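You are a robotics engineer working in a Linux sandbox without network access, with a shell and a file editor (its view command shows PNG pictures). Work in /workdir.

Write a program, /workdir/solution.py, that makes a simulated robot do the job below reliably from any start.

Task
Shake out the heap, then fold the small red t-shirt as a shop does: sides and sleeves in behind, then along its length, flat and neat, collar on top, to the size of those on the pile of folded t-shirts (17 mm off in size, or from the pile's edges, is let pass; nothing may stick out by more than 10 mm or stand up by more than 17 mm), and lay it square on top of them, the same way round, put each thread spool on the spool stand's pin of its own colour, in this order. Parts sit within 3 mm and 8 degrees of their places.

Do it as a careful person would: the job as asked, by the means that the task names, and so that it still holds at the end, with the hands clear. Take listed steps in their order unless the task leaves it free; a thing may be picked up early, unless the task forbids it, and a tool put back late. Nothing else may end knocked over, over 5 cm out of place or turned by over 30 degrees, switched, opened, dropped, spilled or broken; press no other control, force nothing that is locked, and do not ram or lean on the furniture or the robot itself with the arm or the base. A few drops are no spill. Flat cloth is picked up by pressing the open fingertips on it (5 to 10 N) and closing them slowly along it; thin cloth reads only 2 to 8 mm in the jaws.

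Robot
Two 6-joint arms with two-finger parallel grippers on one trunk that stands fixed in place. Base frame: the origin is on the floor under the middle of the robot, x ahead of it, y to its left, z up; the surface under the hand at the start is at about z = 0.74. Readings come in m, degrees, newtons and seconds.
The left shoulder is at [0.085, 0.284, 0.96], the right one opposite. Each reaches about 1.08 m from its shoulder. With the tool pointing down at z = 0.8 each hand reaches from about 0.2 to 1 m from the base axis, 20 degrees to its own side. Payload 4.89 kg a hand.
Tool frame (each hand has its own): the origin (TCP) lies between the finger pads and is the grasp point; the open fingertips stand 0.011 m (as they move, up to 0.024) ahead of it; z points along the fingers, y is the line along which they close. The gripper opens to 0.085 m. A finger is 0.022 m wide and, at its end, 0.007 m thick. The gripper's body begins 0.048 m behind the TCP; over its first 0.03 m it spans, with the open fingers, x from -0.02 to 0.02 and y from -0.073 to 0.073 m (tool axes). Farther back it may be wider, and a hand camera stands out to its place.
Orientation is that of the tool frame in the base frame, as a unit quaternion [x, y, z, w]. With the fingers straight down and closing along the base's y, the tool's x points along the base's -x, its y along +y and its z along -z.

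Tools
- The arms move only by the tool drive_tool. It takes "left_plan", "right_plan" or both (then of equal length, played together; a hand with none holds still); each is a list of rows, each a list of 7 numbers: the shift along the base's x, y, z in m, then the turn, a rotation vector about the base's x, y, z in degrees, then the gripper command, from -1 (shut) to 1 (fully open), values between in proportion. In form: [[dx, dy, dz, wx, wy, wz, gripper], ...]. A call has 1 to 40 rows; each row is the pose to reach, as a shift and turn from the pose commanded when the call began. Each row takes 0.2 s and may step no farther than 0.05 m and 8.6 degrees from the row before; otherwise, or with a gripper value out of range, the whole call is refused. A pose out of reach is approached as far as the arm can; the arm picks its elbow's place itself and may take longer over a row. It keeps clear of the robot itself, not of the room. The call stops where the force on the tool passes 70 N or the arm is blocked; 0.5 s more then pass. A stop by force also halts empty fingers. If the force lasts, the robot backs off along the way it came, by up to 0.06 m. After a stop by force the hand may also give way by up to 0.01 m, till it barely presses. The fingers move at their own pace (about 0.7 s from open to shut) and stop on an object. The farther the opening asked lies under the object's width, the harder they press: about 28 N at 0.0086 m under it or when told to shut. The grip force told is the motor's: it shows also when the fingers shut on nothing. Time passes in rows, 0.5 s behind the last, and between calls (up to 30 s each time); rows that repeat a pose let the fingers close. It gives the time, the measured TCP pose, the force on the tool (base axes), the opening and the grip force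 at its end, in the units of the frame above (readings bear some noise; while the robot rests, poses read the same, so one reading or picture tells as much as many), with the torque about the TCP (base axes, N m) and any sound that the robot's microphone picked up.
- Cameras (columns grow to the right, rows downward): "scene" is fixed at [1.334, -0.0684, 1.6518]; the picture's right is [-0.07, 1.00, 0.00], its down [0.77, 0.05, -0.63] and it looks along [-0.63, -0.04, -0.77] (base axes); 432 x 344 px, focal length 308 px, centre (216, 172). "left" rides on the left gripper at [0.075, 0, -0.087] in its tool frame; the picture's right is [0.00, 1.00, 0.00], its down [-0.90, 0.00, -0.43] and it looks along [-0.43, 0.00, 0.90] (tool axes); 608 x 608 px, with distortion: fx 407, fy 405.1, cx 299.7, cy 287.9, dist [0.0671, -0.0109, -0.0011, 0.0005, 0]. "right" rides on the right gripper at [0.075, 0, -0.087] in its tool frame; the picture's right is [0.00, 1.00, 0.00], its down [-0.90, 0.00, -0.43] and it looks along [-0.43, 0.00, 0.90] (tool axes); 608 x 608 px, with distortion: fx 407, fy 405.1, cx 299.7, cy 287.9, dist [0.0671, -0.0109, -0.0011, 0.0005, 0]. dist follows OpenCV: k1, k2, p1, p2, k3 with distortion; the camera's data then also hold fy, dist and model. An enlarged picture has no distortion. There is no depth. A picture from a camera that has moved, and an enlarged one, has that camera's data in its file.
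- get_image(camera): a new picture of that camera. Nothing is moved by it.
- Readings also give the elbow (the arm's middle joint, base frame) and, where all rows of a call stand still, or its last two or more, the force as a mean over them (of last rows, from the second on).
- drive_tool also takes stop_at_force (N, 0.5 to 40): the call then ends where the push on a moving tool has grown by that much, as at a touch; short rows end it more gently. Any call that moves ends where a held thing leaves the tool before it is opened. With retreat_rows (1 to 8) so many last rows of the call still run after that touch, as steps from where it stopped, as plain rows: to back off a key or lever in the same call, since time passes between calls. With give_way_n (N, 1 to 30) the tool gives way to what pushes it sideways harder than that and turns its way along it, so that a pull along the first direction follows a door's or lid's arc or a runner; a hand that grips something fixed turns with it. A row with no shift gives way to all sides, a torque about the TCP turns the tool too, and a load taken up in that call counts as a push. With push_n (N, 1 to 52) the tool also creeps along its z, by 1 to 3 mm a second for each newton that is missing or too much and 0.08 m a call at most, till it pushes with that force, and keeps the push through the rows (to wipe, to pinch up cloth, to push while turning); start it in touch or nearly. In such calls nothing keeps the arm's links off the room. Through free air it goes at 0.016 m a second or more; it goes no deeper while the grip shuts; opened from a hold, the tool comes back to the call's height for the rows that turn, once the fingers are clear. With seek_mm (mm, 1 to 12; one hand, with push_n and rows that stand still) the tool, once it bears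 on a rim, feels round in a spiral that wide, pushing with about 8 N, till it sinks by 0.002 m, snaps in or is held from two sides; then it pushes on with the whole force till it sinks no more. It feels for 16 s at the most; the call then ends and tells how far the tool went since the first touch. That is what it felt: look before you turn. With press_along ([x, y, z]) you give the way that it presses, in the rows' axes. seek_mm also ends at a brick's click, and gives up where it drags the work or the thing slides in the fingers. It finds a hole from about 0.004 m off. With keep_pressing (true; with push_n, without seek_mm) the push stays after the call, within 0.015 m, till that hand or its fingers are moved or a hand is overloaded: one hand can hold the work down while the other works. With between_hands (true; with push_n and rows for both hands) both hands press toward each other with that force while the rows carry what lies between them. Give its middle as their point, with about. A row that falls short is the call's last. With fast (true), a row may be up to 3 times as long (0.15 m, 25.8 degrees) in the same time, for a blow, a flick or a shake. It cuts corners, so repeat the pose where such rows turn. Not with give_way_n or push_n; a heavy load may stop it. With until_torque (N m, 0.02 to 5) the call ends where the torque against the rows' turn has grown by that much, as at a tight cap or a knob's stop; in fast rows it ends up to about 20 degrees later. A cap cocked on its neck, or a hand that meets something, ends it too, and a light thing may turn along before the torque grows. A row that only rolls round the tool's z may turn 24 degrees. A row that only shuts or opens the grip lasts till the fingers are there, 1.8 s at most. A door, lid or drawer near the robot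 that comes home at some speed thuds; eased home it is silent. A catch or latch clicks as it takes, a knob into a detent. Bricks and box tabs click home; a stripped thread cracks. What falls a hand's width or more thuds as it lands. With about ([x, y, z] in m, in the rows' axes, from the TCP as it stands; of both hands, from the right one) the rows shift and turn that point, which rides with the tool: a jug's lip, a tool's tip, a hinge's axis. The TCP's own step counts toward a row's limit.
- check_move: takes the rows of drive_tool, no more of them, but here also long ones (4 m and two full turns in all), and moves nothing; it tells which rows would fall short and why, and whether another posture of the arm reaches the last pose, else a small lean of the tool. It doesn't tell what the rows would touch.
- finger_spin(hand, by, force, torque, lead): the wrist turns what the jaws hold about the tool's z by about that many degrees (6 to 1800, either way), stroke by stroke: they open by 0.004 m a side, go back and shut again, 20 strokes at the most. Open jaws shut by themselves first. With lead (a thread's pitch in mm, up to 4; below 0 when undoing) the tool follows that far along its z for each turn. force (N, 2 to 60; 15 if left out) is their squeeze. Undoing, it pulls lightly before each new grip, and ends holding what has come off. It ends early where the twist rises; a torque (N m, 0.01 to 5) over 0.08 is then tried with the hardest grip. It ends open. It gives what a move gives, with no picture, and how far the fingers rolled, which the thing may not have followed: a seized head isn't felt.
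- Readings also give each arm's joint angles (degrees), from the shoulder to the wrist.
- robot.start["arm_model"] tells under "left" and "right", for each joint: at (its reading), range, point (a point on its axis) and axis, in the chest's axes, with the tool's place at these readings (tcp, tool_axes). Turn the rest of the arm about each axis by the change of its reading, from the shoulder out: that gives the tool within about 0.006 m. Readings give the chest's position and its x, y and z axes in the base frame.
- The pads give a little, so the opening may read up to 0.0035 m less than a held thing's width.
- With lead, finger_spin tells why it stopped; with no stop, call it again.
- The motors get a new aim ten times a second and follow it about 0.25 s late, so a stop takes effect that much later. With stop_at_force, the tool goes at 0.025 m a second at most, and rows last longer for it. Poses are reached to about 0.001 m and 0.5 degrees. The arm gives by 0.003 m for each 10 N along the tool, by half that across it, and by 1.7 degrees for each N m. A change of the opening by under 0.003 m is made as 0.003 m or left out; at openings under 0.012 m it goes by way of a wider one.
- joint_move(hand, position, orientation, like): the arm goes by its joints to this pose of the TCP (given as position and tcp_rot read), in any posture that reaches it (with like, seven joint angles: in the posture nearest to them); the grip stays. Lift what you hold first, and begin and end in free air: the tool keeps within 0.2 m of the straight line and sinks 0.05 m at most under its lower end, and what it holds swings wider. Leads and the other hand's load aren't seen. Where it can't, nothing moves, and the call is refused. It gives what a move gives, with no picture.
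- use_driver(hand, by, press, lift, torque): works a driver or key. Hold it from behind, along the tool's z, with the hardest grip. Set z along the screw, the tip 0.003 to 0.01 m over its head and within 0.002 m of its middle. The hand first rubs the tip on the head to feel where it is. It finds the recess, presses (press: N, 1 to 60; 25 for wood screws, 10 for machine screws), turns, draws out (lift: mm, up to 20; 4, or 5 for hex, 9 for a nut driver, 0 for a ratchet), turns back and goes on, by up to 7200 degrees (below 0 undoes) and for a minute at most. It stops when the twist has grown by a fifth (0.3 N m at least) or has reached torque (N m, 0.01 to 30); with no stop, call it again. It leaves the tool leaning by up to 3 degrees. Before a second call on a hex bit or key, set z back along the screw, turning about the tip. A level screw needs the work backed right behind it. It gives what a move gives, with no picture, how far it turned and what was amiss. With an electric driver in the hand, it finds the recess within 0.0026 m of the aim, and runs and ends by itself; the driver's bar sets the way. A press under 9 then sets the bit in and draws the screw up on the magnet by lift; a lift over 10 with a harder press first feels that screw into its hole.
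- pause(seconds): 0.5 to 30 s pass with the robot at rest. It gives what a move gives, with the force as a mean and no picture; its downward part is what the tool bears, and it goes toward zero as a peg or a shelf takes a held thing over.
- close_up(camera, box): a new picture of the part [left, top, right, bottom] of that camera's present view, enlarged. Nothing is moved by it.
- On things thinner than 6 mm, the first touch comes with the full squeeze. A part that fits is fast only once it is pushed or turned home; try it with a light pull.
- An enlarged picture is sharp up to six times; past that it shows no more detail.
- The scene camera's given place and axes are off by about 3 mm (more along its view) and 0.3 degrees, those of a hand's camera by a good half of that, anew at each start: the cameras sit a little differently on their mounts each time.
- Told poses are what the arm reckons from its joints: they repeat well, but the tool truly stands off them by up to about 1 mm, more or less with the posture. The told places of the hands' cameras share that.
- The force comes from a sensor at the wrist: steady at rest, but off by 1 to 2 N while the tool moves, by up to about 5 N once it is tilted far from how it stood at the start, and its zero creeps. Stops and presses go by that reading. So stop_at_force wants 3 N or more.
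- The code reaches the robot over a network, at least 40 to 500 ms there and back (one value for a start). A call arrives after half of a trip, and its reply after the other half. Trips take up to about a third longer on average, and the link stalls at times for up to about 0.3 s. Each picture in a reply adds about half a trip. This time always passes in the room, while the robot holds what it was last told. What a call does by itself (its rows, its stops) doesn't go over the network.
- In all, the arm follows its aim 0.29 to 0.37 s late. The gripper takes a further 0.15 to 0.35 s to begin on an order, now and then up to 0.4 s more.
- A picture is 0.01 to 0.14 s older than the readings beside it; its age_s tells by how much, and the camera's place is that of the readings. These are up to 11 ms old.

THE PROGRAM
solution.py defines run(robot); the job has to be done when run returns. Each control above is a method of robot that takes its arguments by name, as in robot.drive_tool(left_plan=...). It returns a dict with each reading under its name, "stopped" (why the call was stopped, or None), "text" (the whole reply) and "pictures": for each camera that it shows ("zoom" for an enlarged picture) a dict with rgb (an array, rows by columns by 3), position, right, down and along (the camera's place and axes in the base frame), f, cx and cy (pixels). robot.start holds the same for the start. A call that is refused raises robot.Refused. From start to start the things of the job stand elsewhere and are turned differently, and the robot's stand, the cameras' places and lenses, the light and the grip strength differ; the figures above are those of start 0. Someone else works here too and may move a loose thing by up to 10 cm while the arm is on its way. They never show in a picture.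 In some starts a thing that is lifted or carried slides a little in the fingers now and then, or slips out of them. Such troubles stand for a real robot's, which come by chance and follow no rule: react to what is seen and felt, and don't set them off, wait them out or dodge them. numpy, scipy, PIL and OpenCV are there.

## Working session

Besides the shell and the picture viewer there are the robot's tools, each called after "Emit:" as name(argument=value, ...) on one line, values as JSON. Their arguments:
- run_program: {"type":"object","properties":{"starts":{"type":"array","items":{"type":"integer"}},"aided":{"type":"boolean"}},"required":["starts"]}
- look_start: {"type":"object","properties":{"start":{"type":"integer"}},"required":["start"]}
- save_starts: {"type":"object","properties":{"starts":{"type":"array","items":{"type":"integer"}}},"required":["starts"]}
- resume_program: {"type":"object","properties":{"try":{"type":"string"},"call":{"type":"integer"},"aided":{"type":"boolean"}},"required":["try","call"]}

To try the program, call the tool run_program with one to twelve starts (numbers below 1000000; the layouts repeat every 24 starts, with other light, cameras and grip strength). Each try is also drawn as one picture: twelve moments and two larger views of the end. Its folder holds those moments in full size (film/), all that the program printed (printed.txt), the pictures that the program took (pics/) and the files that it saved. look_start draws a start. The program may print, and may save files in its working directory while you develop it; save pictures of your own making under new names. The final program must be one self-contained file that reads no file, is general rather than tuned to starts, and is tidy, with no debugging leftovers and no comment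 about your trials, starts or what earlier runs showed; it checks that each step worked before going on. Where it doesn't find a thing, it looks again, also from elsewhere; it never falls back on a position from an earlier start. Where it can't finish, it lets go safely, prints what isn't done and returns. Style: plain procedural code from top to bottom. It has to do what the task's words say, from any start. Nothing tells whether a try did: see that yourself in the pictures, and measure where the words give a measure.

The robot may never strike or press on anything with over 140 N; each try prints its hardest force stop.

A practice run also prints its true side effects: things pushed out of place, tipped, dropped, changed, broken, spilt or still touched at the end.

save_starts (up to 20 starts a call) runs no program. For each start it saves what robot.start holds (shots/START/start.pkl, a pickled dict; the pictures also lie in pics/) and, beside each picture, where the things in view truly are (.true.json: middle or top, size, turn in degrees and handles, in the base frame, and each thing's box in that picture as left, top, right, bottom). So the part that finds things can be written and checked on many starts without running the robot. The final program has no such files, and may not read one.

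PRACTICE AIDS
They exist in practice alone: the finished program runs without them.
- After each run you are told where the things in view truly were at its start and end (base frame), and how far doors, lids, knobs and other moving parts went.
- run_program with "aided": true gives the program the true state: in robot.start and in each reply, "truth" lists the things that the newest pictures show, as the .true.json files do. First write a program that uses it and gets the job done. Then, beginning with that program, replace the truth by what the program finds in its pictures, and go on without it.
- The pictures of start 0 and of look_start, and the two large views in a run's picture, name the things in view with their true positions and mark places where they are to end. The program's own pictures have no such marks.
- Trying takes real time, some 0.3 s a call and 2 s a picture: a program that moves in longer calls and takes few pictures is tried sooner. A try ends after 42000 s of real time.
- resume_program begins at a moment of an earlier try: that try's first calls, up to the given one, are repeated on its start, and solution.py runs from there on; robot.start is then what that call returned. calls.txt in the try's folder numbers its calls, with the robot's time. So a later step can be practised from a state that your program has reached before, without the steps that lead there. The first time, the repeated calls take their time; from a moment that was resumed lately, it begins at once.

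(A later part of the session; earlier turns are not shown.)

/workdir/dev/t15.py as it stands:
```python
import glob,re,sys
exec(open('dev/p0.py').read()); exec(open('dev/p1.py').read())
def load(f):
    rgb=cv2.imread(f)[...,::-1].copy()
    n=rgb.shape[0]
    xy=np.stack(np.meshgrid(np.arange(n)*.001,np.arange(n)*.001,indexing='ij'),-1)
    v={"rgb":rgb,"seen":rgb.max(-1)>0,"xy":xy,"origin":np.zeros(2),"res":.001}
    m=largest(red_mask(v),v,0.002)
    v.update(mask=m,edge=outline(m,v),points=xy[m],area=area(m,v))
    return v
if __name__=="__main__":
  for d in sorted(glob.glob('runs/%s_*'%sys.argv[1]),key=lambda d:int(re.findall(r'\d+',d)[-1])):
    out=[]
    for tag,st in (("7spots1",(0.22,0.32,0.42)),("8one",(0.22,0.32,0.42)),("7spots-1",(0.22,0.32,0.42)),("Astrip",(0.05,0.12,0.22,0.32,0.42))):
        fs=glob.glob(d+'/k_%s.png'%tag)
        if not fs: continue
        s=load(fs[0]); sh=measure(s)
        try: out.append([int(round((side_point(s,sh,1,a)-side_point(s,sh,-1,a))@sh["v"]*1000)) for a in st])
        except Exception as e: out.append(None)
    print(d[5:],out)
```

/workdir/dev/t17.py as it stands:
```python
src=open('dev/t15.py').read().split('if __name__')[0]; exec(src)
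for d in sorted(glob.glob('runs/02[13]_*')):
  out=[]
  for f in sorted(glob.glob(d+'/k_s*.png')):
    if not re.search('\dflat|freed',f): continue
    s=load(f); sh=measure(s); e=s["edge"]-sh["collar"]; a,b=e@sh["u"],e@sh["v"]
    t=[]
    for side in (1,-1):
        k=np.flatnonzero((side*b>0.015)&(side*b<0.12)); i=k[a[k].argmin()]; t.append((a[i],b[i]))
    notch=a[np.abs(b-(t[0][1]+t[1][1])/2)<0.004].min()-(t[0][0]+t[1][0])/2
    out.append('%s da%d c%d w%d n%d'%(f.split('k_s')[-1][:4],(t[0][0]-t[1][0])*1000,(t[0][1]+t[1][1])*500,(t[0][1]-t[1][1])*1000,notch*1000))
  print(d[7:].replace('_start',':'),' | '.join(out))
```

View /workdir/view/m.png

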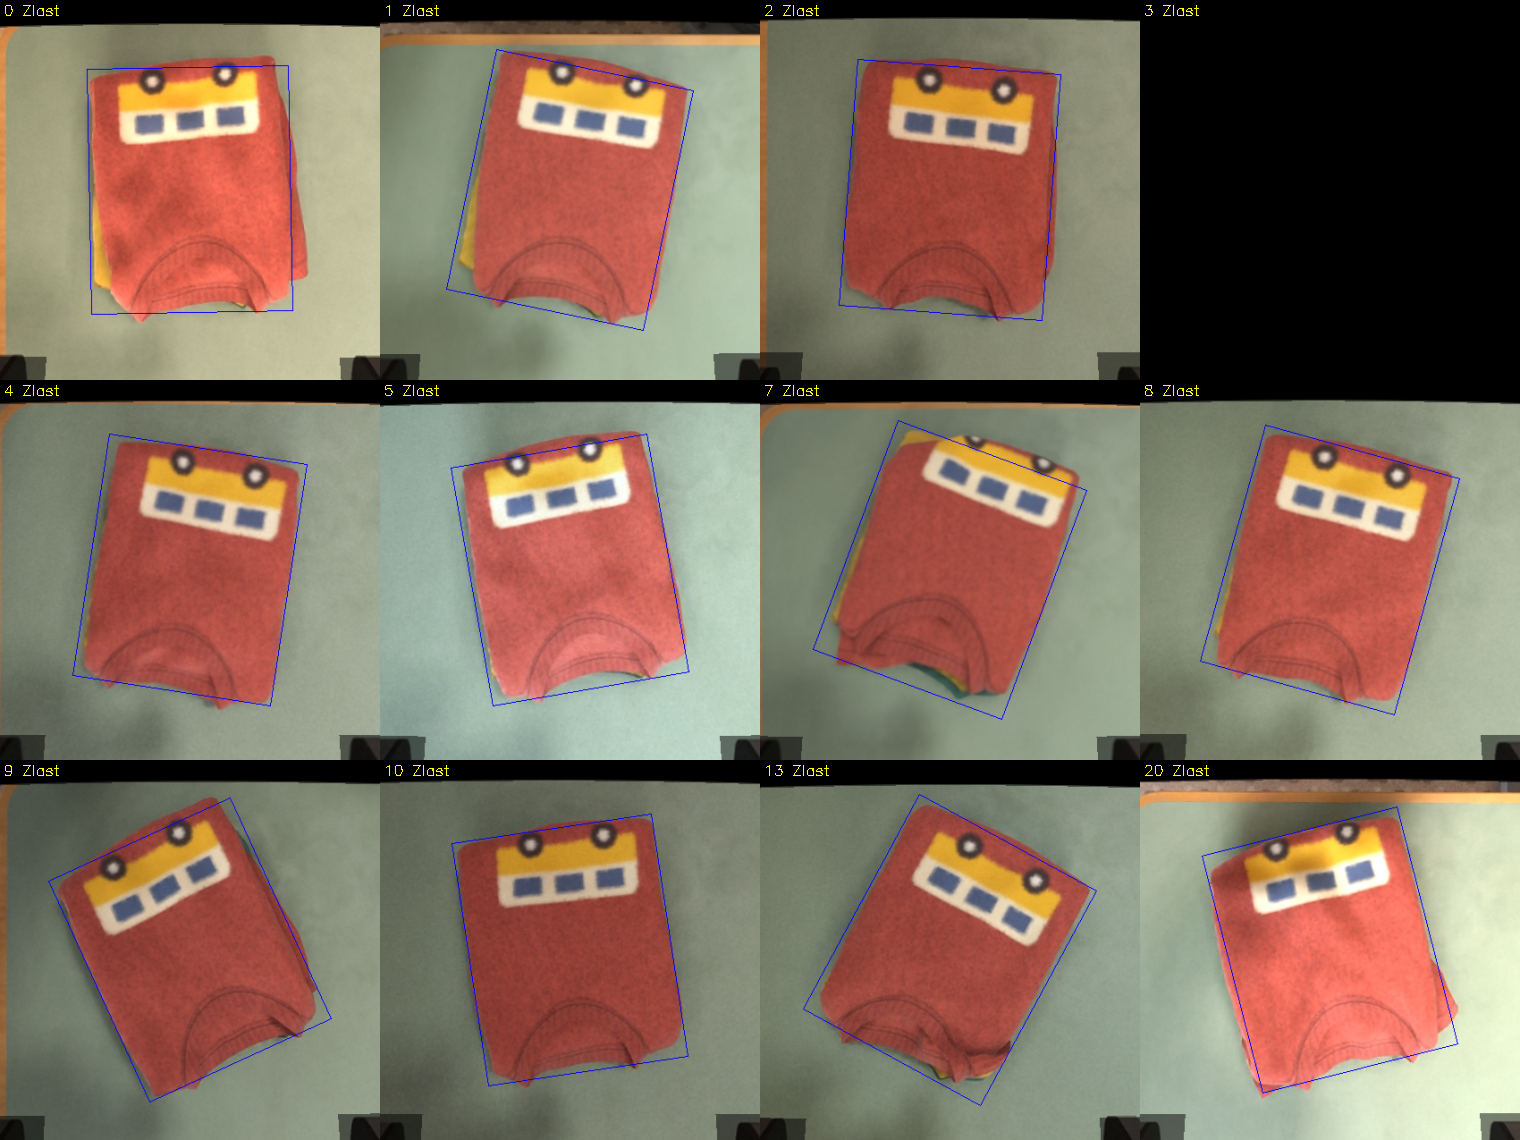

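```bash
cd /workdir && for s in 0 1 2 4 5 8 9 10 13; do echo "== $s"; grep -E "^(RESULT|TRUE|GOOD)" runs/023_start$s/log.txt | cut -c1-200 | sed -n 3,5p; done; cat runs/023_start1/printed.txt | head -30
```

```text
== 0
RESULT off [0.1 8.2 6.6] size [234. 182.] over [8, 10, 13, -3] creases 0 print 0.0067
TRUE top 29 neck (104, 7) corners [(-116, 79), (-94, -88), (81, 102), (122, -47)] hem [(90, 71), (100, -26)]
RESULT off [0.1 7.3 7.2] size [235. 182.] over [8, 10, 14, -2] creases 1 print 0.0067
== 1
RESULT off [-3.4  4.6  4.1] size [232. 176.] over [6, 10, 5, -4] creases 0 print 0.0069
TRUE top 30 neck (100, 8) corners [(-109, 83), (-107, -87), (94, 88), (102, -67)] hem [(95, 39), (75, -12)]
GOOD
== 2
RESULT off [0.2 1.7 1.3] size [231. 183.] over [5, 6, 3, -1] creases 0 print 0.0066
TRUE top 29 neck (104, 2) corners [(-105, 83), (-101, -84), (102, -83), (103, 90)] hem [(89, 19), (98, -35)]
GOOD
== 4
RESULT off [3.4 2.6 0. ] size [230. 174.] over [10, 3, 0, -5] creases 0 print 0.0069
TRUE top 32 neck (107, -4) corners [(-102, -80), (-102, 80), (105, -75), (108, 86)] hem [(80, 14), (100, -36)]
GOOD
== 5
RESULT off [-3.   2.8  0.9] size [225. 176.] over [3, 8, 3, -3] creases 0 print 0.0068
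TRUE top 31 neck (98, 3) corners [(-110, 82), (-108, -80), (90, 91), (102, -76)] hem [(96, 43), (92, -34)]
GOOD
== 8
RESULT off [-1.1  1.6  3.1] size [227. 174.] over [5, 6, 1, -2] creases 0 print 0.0071
TRUE top 29 neck (105, -5) corners [(-110, 82), (-97, -86), (97, 82), (110, -72)] hem [(94, 37), (101, -27)]
GOOD
== 9
RESULT off [-2.   1.   1.4] size [228. 179.] over [5, 8, 2, 0] creases 11 print 0.0067
TRUE top 29 neck (96, -1) corners [(-114, 81), (-108, -82), (90, 87), (98, -78)] hem [(86, 21), (90, -62)]
GOOD
== 10
RESULT off [ 2.   1.3 -3.5] size [232. 184.] over [6, 4, 1, -4] creases 7 print 0.0064
TRUE top 30 neck (103, 6) corners [(-107, -82), (-105, 78), (100, 83), (101, -72)] hem [(99, 14), (98, -31)]
GOOD
== 13
RESULT off [0.8 0.2 0.9] size [231. 176.] over [8, 6, 0, -1] creases 0 print 0.007
TRUE top 35 neck (102, 7) corners [(-107, 84), (-102, -86), (102, 61), (104, -74)] hem [(79, 16), (76, -22)]
GOOD
Not done: the red shirt folded on the pile, the spools on their pins (the shirt could not be spread out).
```

```bash
cd /workdir && cat dev/grid.py; python3 - <<'E'
import cv2,glob,numpy as np
rows=[]
for s in (0,7,4,13):
    d=f'runs/023_start{s}/'
    fs=[sorted(glob.glob(d+p))[0] for p in ('k_7spots1.png','k_7spots-1.png','k_Astrip.png','k_s*packet.png')]
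    ims=[cv2.resize(cv2.imread(f)[60:700,40:680],(400,400),interpolation=cv2.INTER_AREA) if 'packet' not in f else cv2.imread(f)[160:560,160:560] for f in fs]
    r=np.hstack(ims).copy(); cv2.putText(r,str(s),(5,20),0,0.7,(0,255,255),2); rows.append(r)
cv2.imwrite('view/m.png',np.vstack(rows))
E
```

```text
import sys,glob,cv2,numpy as np,re
# grid.py run tag cols size [crop]
run,tags,cols,size=sys.argv[1],sys.argv[2].split(','),int(sys.argv[3]),int(sys.argv[4])
crop=float(sys.argv[5]) if len(sys.argv)>5 else 1
only=sys.argv[6].split(',') if len(sys.argv)>6 else None
ims=[]
for d in sorted([x for r in run.split(',') for x in glob.glob(f'runs/{r}_*')],key=lambda d:(int(re.findall(r'\d+',d)[-1]),d)):
    s=re.findall(r'\d+',d)[-1]
    if only and s not in only: continue
    for t in tags:
        fs=sorted(glob.glob(f'{d}/k_{t}.png')) or [None]
        for f in fs:
            c=np.zeros((size,size,3),np.uint8); hh=1
            if f:
                im=cv2.imread(f); h,w=im.shape[:2]
                if h==w and crop<1: m=int(h*(1-crop)/2); im=im[m:h-m,m:w-m]; h,w=im.shape[:2]
                k=size/max(h,w); im=cv2.resize(im,(int(w*k),int(h*k)),interpolation=cv2.INTER_AREA); c[:im.shape[0],:im.shape[1]]=im; hh=im.shape[0]
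            cv2.putText(c,s+' '+(f.split('k_')[-1][:-4] if f else t),(3,15),0,0.5,(0,255,255),1); ims.append((c,hh))
while len(ims)%cols: ims.append((np.zeros((size,size,3),np.uint8),1))
cv2.imwrite('view/m.png',np.vstack([np.hstack([x[0][:max(y[1] for y in ims[i:i+cols])] for x in ims[i:i+cols]]) for i in range(0,len(ims),cols)]))
```

View /workdir/view/m.png

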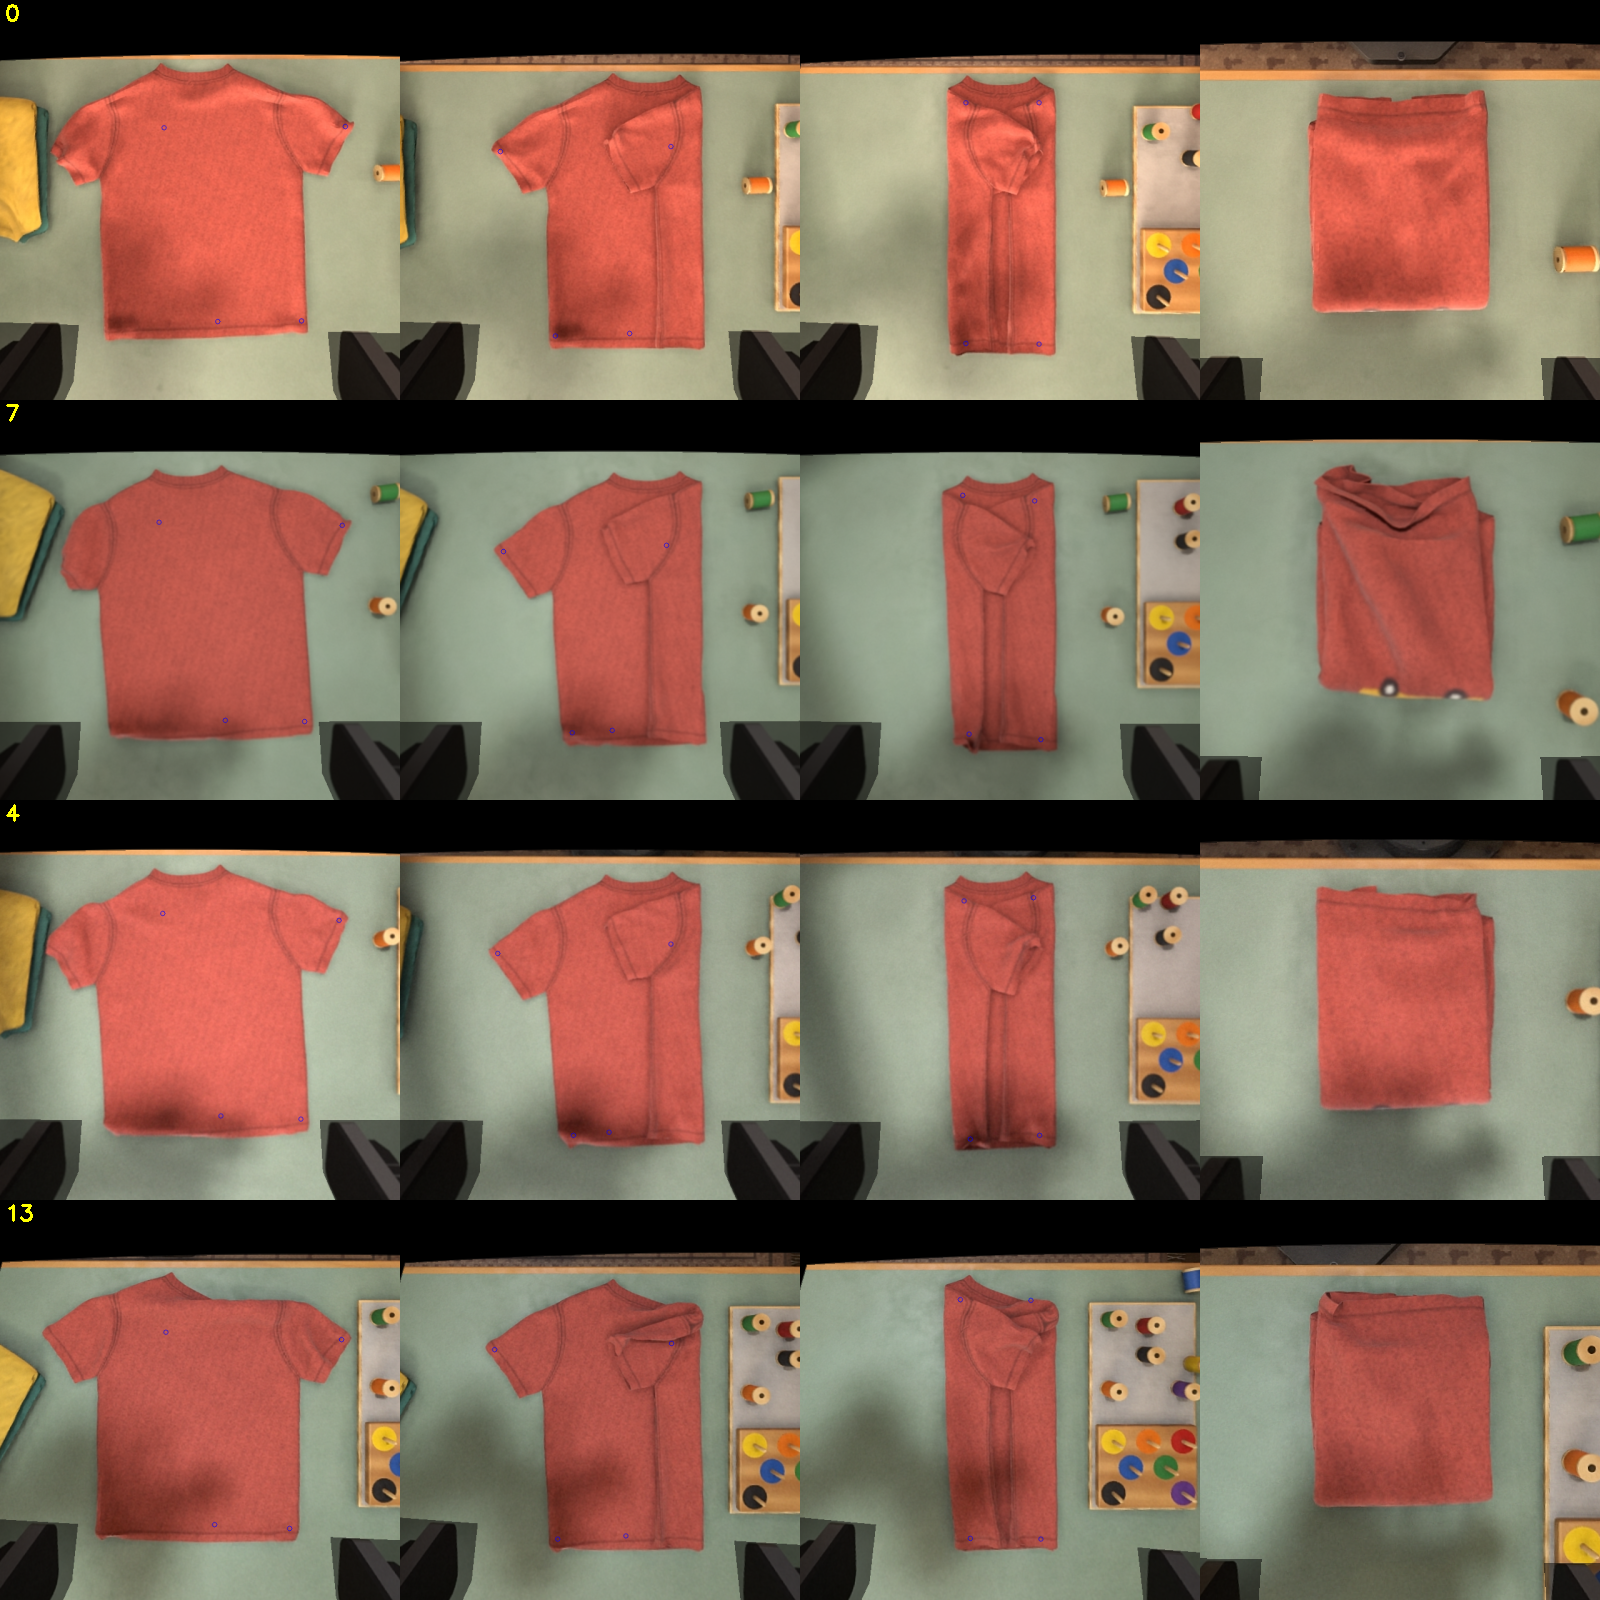

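```bash
cd /workdir && python3 dev/t17.py 2>/dev/null; grep -h "^shape left" runs/02[13]_*/log.txt | cut -c1-110 | head -40
```

```text
1:11 03fl da0 c-4 w102 n13 | 04fr da0 c-5 w102 n14 | 05fr da0 c-5 w100 n12
1:12 03fl da0 c-3 w102 n15 | 04fr da2 c-7 w104 n14
1:14 03fl da1 c-2 w99 n17 | 04fr da-2 c-10 w101 n15
1:15 03fl da2 c-4 w102 n14 | 04fr da3 c-6 w103 n16
1:16 03fl da5 c-5 w99 n17 | 04fr da4 c-4 w102 n16
1:17 03fl da-1 c-3 w101 n14 | 04fr da1 c-3 w103 n13
1:18 03fl da0 c-4 w103 n14 | 04fr da2 c-4 w103 n13
1:19 03fl da-1 c-7 w100 n13 | 04fr da-1 c-6 w103 n12 | 05fr da13 c-11 w97 n10 | 06fr da7 c-11 w100 n7
1:21 03fl da0 c-4 w101 n13 | 04fr da4 c-4 w102 n14
1:22 03fl da2 c-5 w102 n16 | 04fr da5 c-1 w104 n14
1:23 03fl da0 c-3 w99 n14 | 04fr da1 c-4 w103 n12 | 05fr da1 c-3 w103 n13 | 06fr da-1 c-3 w103 n12
1:6 03fl da0 c-1 w101 n14 | 04fr da1 c-4 w100 n15
3:0 03fl da2 c-2 w103 n16 | 04fr da2 c-3 w104 n13 | 05fr da4 c-4 w105 n13
3:1 03fl da1 c-5 w100 n16 | 04fr da1 c-4 w103 n14
3:10 03fl da0 c-4 w102 n15 | 04fr da0 c-4 w103 n12 | 18fl da5 c-3 w97 n12 | 19fr da3 c-2 w96 n11
3:13 03fl da1 c-4 w100 n16 | 04fr da40 c-13 w58 n1 | 21fl da39 c-23 w78 n9 | 22fr da37 c-27 w85 n8
3:2 03fl da1 c-1 w102 n13 | 04fr da1 c-2 w105 n12 | 18fl da0 c22 w94 n13 | 19fr da5 c17 w100 n16
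3:20 03fl da1 c-9 w100 n15 | 04fr da1 c-8 w101 n13 | 17fl da8 c8 w102 n14 | 18fr da8 c9 w104 n15 | 19fr da6 c7 w103 n16 | 20fr da4 c5 w103 n16
3:3 03fl da3 c-4 w99 n14 | 04fr da1 c-7 w103 n13 | 05fl da0 c-7 w105 n13 | 06fr da30 c-17 w68 n12 | 07fr da33 c-16 w69 n9 | 08fr da21 c16 w204 n11
3:4 03fl da0 c-10 w101 n14 | 04fr da0 c-8 w104 n12
3:5 03fl da1 c-4 w99 n13 | 04fr da2 c-5 w100 n13
3:7 03fl da1 c-5 w100 n13 | 04fr da2 c-2 w104 n13
3:8 03fl da5 c-8 w98 n14 | 04fr da1 c-16 w102 n12 | 20fl da41 c-24 w79 n10 | 21fr da37 c-23 w77 n6
3:9 03fl da0 c-5 w104 n13 | 04fr da0 c-5 w105 n12 | 16fl da0 c-4 w106 n17 | 17fr da0 c-1 w105 n15
shape left [0.4243 0.3233 1.5364 1.5909 0.1477] collar [-0.029 -0.011] cuff {'left': [0.089, 0.247], 'right': 
shape left [ 0.4407  0.3225 -1.6275 -1.5401  0.1488] collar [-0.025  0.007] cuff {'left': [0.099, 0.243], 'rig
shape left [ 0.4361  0.3204 -1.2961 -1.7536  0.1464] collar [-0.015  0.003] cuff {'left': [0.093, 0.241], 'rig
shape left [ 0.4468  0.3274 -2.0877 -1.7048  0.152 ] collar [-0.024  0.017] cuff {'left': [0.119, 0.228], 'rig
shape left [0.4427 0.3232 1.4948 0.8184 0.149 ] collar [-0.028 -0.006] cuff {'left': [0.104, 0.245], 'right': 
shape left [0.4397 0.3266 4.7668 1.251  0.1477] collar [-0.014 -0.027] cuff {'left': [0.119, 0.235], 'right': 
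shape left [0.4445 0.325  1.8907 2.1521 0.1496] collar [-0.007 -0.017] cuff {'left': [0.087, 0.226], 'right': 
shape left [0.4217 0.3268 5.1534 5.3319 0.1449] collar [-0.034 -0.038] cuff {'left': [0.083, 0.247], 'right': 
shape left [0.4424 0.3245 0.3018 0.3562 0.1507] collar [-0.027 -0.003] cuff {'left': [0.104, 0.244], 'right': 
shape left [ 0.4397  0.324  -0.4312 -2.0168  0.1479] collar [-0.026  0.004] cuff {'left': [0.103, 0.225], 'rig
shape left [0.4418 0.3276 4.8401 4.7378 0.1498] collar [-0.054 -0.032] cuff {'left': [0.106, 0.249], 'right': 
shape left [0.4445 0.3245 3.5438 2.1208 0.1491] collar [-0.026 -0.024] cuff {'left': [0.107, 0.248], 'right': 
shape left [0.4419 0.3252 1.9098 2.0447 0.1497] collar [-0.023 -0.015] cuff {'left': [0.106, 0.248], 'right': 
shape left [0.4424 0.3255 2.3399 1.7226 0.1503] collar [-0.025 -0.01 ] cuff {'left': [0.103, 0.247], 'right': 
shape left [0.4411 0.3274 4.6839 2.5386 0.1497] collar [-0.017 -0.033] cuff {'left': [0.099, 0.247], 'right': 
shape left [ 0.431   0.3221  0.7071 -1.4885  0.1435] collar [-0.015 -0.007] cuff {'left': [0.101, 0.241], 'rig
shape left [ 4.310e-01  3.230e-01  1.000e-04 -6.150e-01  1.435e-01] collar [-0.019 -0.002] cuff {'left': [0.10
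shape left [0.4434 0.3293 5.0807 3.7781 0.151 ] collar [-0.017 -0.035] cuff {'left': [0.121, 0.242], 'right': 
shape left [ 0.4296  0.3218 -5.6018 -6.7324  0.1466] collar [-0.066  0.055] cuff {'left': [0.113, 0.25], 'righ
shape left [ 0.442   0.3222  0.0232 -1.3803  0.1468] collar [-0.018  0.005] cuff {'left': [0.096, 0.234], 'rig
shape left [ 0.4393  0.318  -1.3577 -2.0029  0.148 ] collar [-0.055  0.01 ] cuff {'left': [0.117, 0.252], 'rig
shape left [0.4427 0.3257 1.1924 2.9563 0.1502] collar [ 0.005 -0.021] cuff {'left': [0.109, 0.245], 'right': 
shape left [ 0.4375  0.3251  3.2771 -0.6294  0.1478] collar [-0.011 -0.023] cuff {'left': [0.095, 0.243], 'rig
shape left [0.4356 0.3252 1.8835 1.3969 0.1468] collar [-0.012 -0.017] cuff {'left': [0.111, 0.241], 'right': 
shape left [0.4425 0.3262 4.5214 0.7628 0.1483] collar [-0.014 -0.027] cuff {'left': [0.107, 0.249], 'right': 
shape left [0.4377 0.3225 0.9124 1.6918 0.1468] collar [-0.009  0.007] cuff {'left': [0.092, 0.239], 'right': 
shape left [0.4152 0.3152 4.8651 4.715  0.1352] collar [-0.045 -0.034] cuff {'left': [0.086, 0.24], 'right': [
shape left [0.4383 0.3267 3.1574 0.8486 0.1483] collar [-0.007 -0.022] cuff {'left': [0.101, 0.249], 'right': 
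shape left [ 4.443e-01  3.197e-01  9.086e-01 -1.000e-04  1.504e-01] collar [-0.032 -0.005] cuff {'left': [0.12
```

```bash
cd /workdir && python3 - <<'E'
import cv2,glob,numpy as np
L=[('023_start13','s03flat'),('023_start13','s04freed'),('023_start13','s21flat'),('023_start3','s05flat'),('023_start3','s06freed'),('023_start3','s07freed'),('023_start8','s20flat'),('023_start8','s21freed'),('021_start19','s05freed')]
ims=[]
for d,t in L:
    im=cv2.imread(f'runs/{d}/k_{t}.png')[120:440,80:640].copy(); cv2.putText(im,d+' '+t,(5,20),0,0.6,(0,255,255),2); ims.append(im)
cv2.imwrite('view/m.png',np.vstack([np.hstack(ims[i:i+3]) for i in (0,3,6)]))
E
```

```text
(no output)
```

View /workdir/view/m.png

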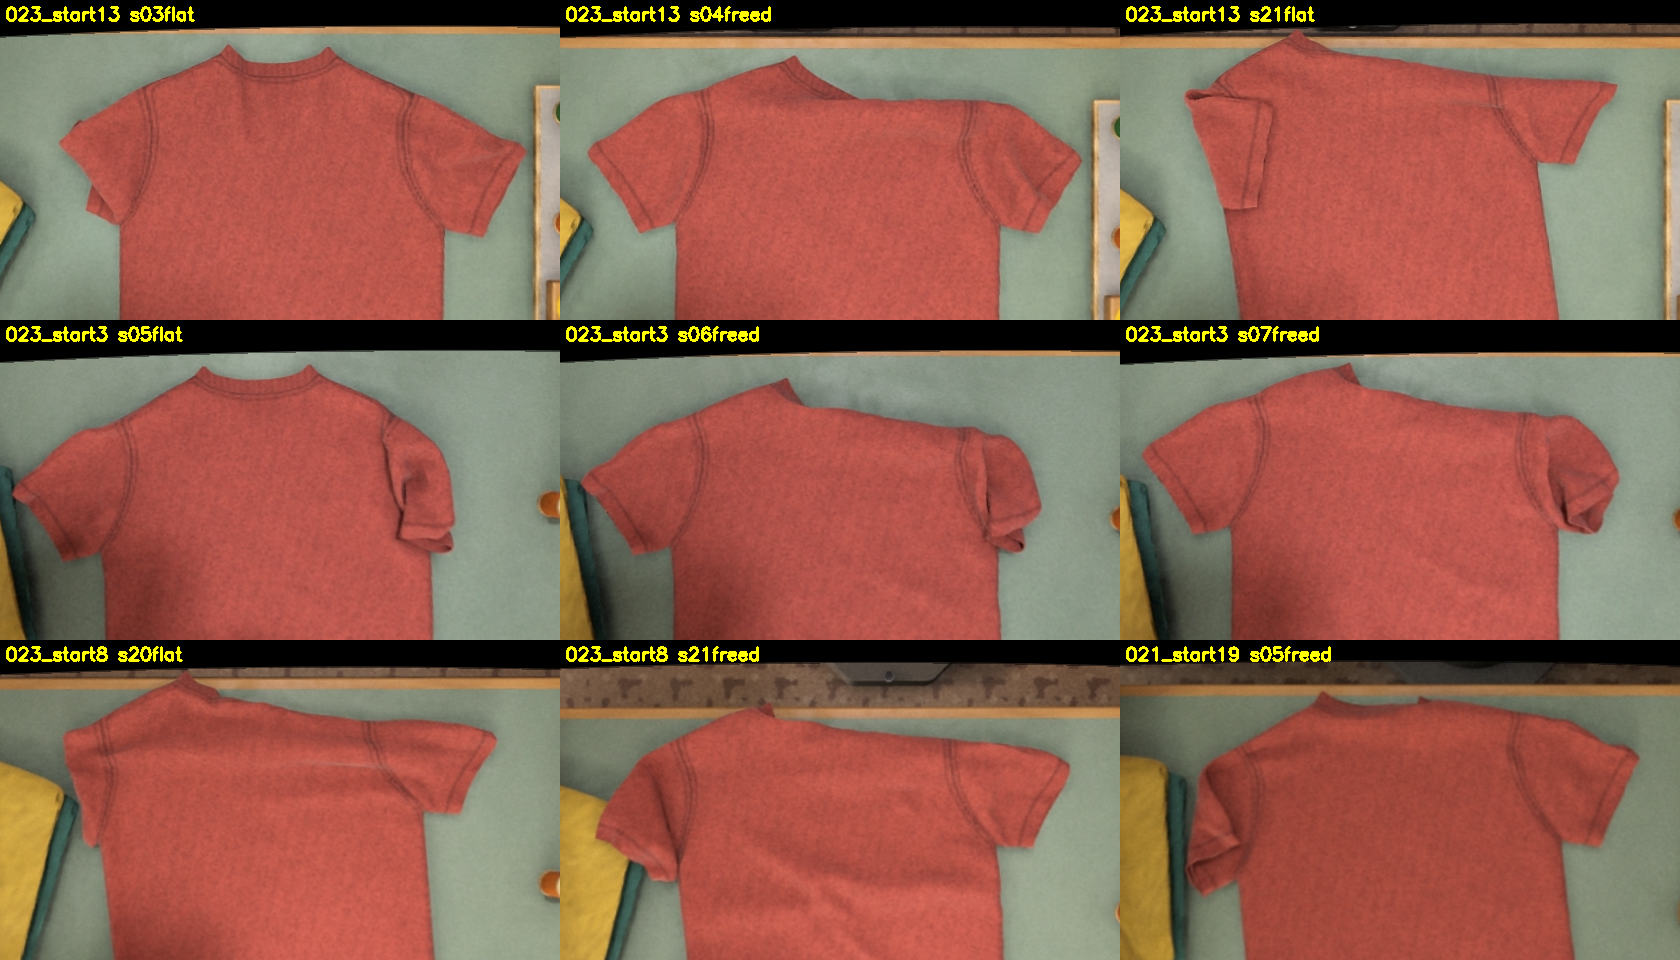

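```bash
cd /workdir && ls runs/021_start12/pics | tail -5; ls runs/021_start12; python3 - <<'E'
import json,glob
for f in sorted(glob.glob('shots/0/pics/*scene.true.json')):
    for x in json.load(open(f))['things']:
        if 'shirt' in x['name']: print(x)
E
grep -h TRUTH runs/021_start12/log.txt | tail -1
```

```text
calls.txt
film.png
k_7spots-1.png
k_7spots1.png
k_8one.png
k_Astrip.png
k_Zlast.png
k_s01shake.png
k_s02hem.png
k_s03flat.png
k_s04freed.png
k_s05packet.png
k_s06hanging.png
k_s07stack.png
k_s08stack.png
k_s09end.png
log.txt
printed.txt
solution.py
{'name': 'small red t-shirt', 'centre': [0.994, -0.391, 0.772], 'corners': [[0.913, -0.312, 0.744], [1.004, -0.518, 0.748], [1.075, -0.463, 0.742], [0.956, -0.275, 0.743]], 'top_z': 0.851, 'own_corners': [[0.917, -0.371, 0.741], [0.988, -0.386, 0.741], [1.011, -0.5, 0.741], [0.964, -0.301, 0.741]], 'lies_open': 0.21, 'neck': [1.067, -0.438, 0.745], 'box': [74, 242, 158, 302]}
   TRUTH own [[0.737, -0.448, 0.793], [0.718, -0.538, 0.786], [0.622, -0.446, 0.792], [0.633, -0.569, 0.801]] neck [0.724, -0.507, 0.785] open 0.26 top 0.813 corners [[0.51, -0.575, 0.792], [0.715, -0.586, 0.795], [0.735, -0.428, 0.794], [0.529, -0.406, 0.794]]ls: cannot access 'runs/021_start12/pics': No such file or directory
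```

```bash
cd /workdir && python3 - <<'E'
import json,glob
for f in sorted(glob.glob('shots/[0-3]/pics/*scene.true.json')):
    j=json.load(open(f))
    for x in j['things']:
        if 'pile' in x['name'] or 'fold' in x['name']: print(x)
    print([k for k in j if k!='things'], [x['name'] for x in j['things']])
E
ls runs/023_start1/pics | tail -4; df -h /workdir | tail -1
```

```text
['time_s'] ['small red t-shirt', 'red thread spool', 'orange thread spool', 'yellow thread spool', 'green thread spool', 'blue thread spool', 'purple thread spool', 'black thread spool', 'grey sewing board', 'spool stand']
{'name': 'folded t-shirt', 'centre': [0.537, -0.536, 0.771], 'size': [0.189, 0.229, 0.021], 'yaw': -103.0, 'tilt': 0, 'foot_top_z': [0.761, 0.782], 'box': [54, 167, 127, 228]}
{'name': 'folded t-shirt', 'centre': [0.547, -0.537, 0.75], 'size': [0.189, 0.229, 0.021], 'yaw': -105.0, 'tilt': 0, 'foot_top_z': [0.738, 0.762], 'box': [57, 174, 132, 234]}
['time_s'] ['small red t-shirt', 'red thread spool', 'orange thread spool', 'yellow thread spool', 'green thread spool', 'blue thread spool', 'purple thread spool', 'black thread spool', 'spool stand', 'grey sewing board', 'folded t-shirt', 'folded t-shirt']
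['time_s'] ['small red t-shirt', 'red thread spool', 'orange thread spool', 'yellow thread spool', 'green thread spool', 'blue thread spool', 'purple thread spool', 'black thread spool', 'spool stand', 'grey sewing board']
{'name': 'folded t-shirt', 'centre': [0.771, -0.403, 0.771], 'size': [0.189, 0.229, 0.021], 'yaw': -81.0, 'tilt': 0, 'foot_top_z': [0.761, 0.782], 'box': [117, 96, 188, 144]}
{'name': 'folded t-shirt', 'centre': [0.782, -0.391, 0.75], 'size': [0.189, 0.229, 0.021], 'yaw': -83.0, 'tilt': 0, 'foot_top_z': [0.738, 0.762], 'box': [118, 122, 188, 150]}
['time_s'] ['small red t-shirt', 'red thread spool', 'orange thread spool', 'yellow thread spool', 'green thread spool', 'blue thread spool', 'purple thread spool', 'black thread spool', 'grey sewing board', 'spool stand', 'folded t-shirt', 'folded t-shirt']
300_right.json
300_right.png
302_right.json
302_right.png
/dev/vda        252G  2.7G   79G   4% /
```

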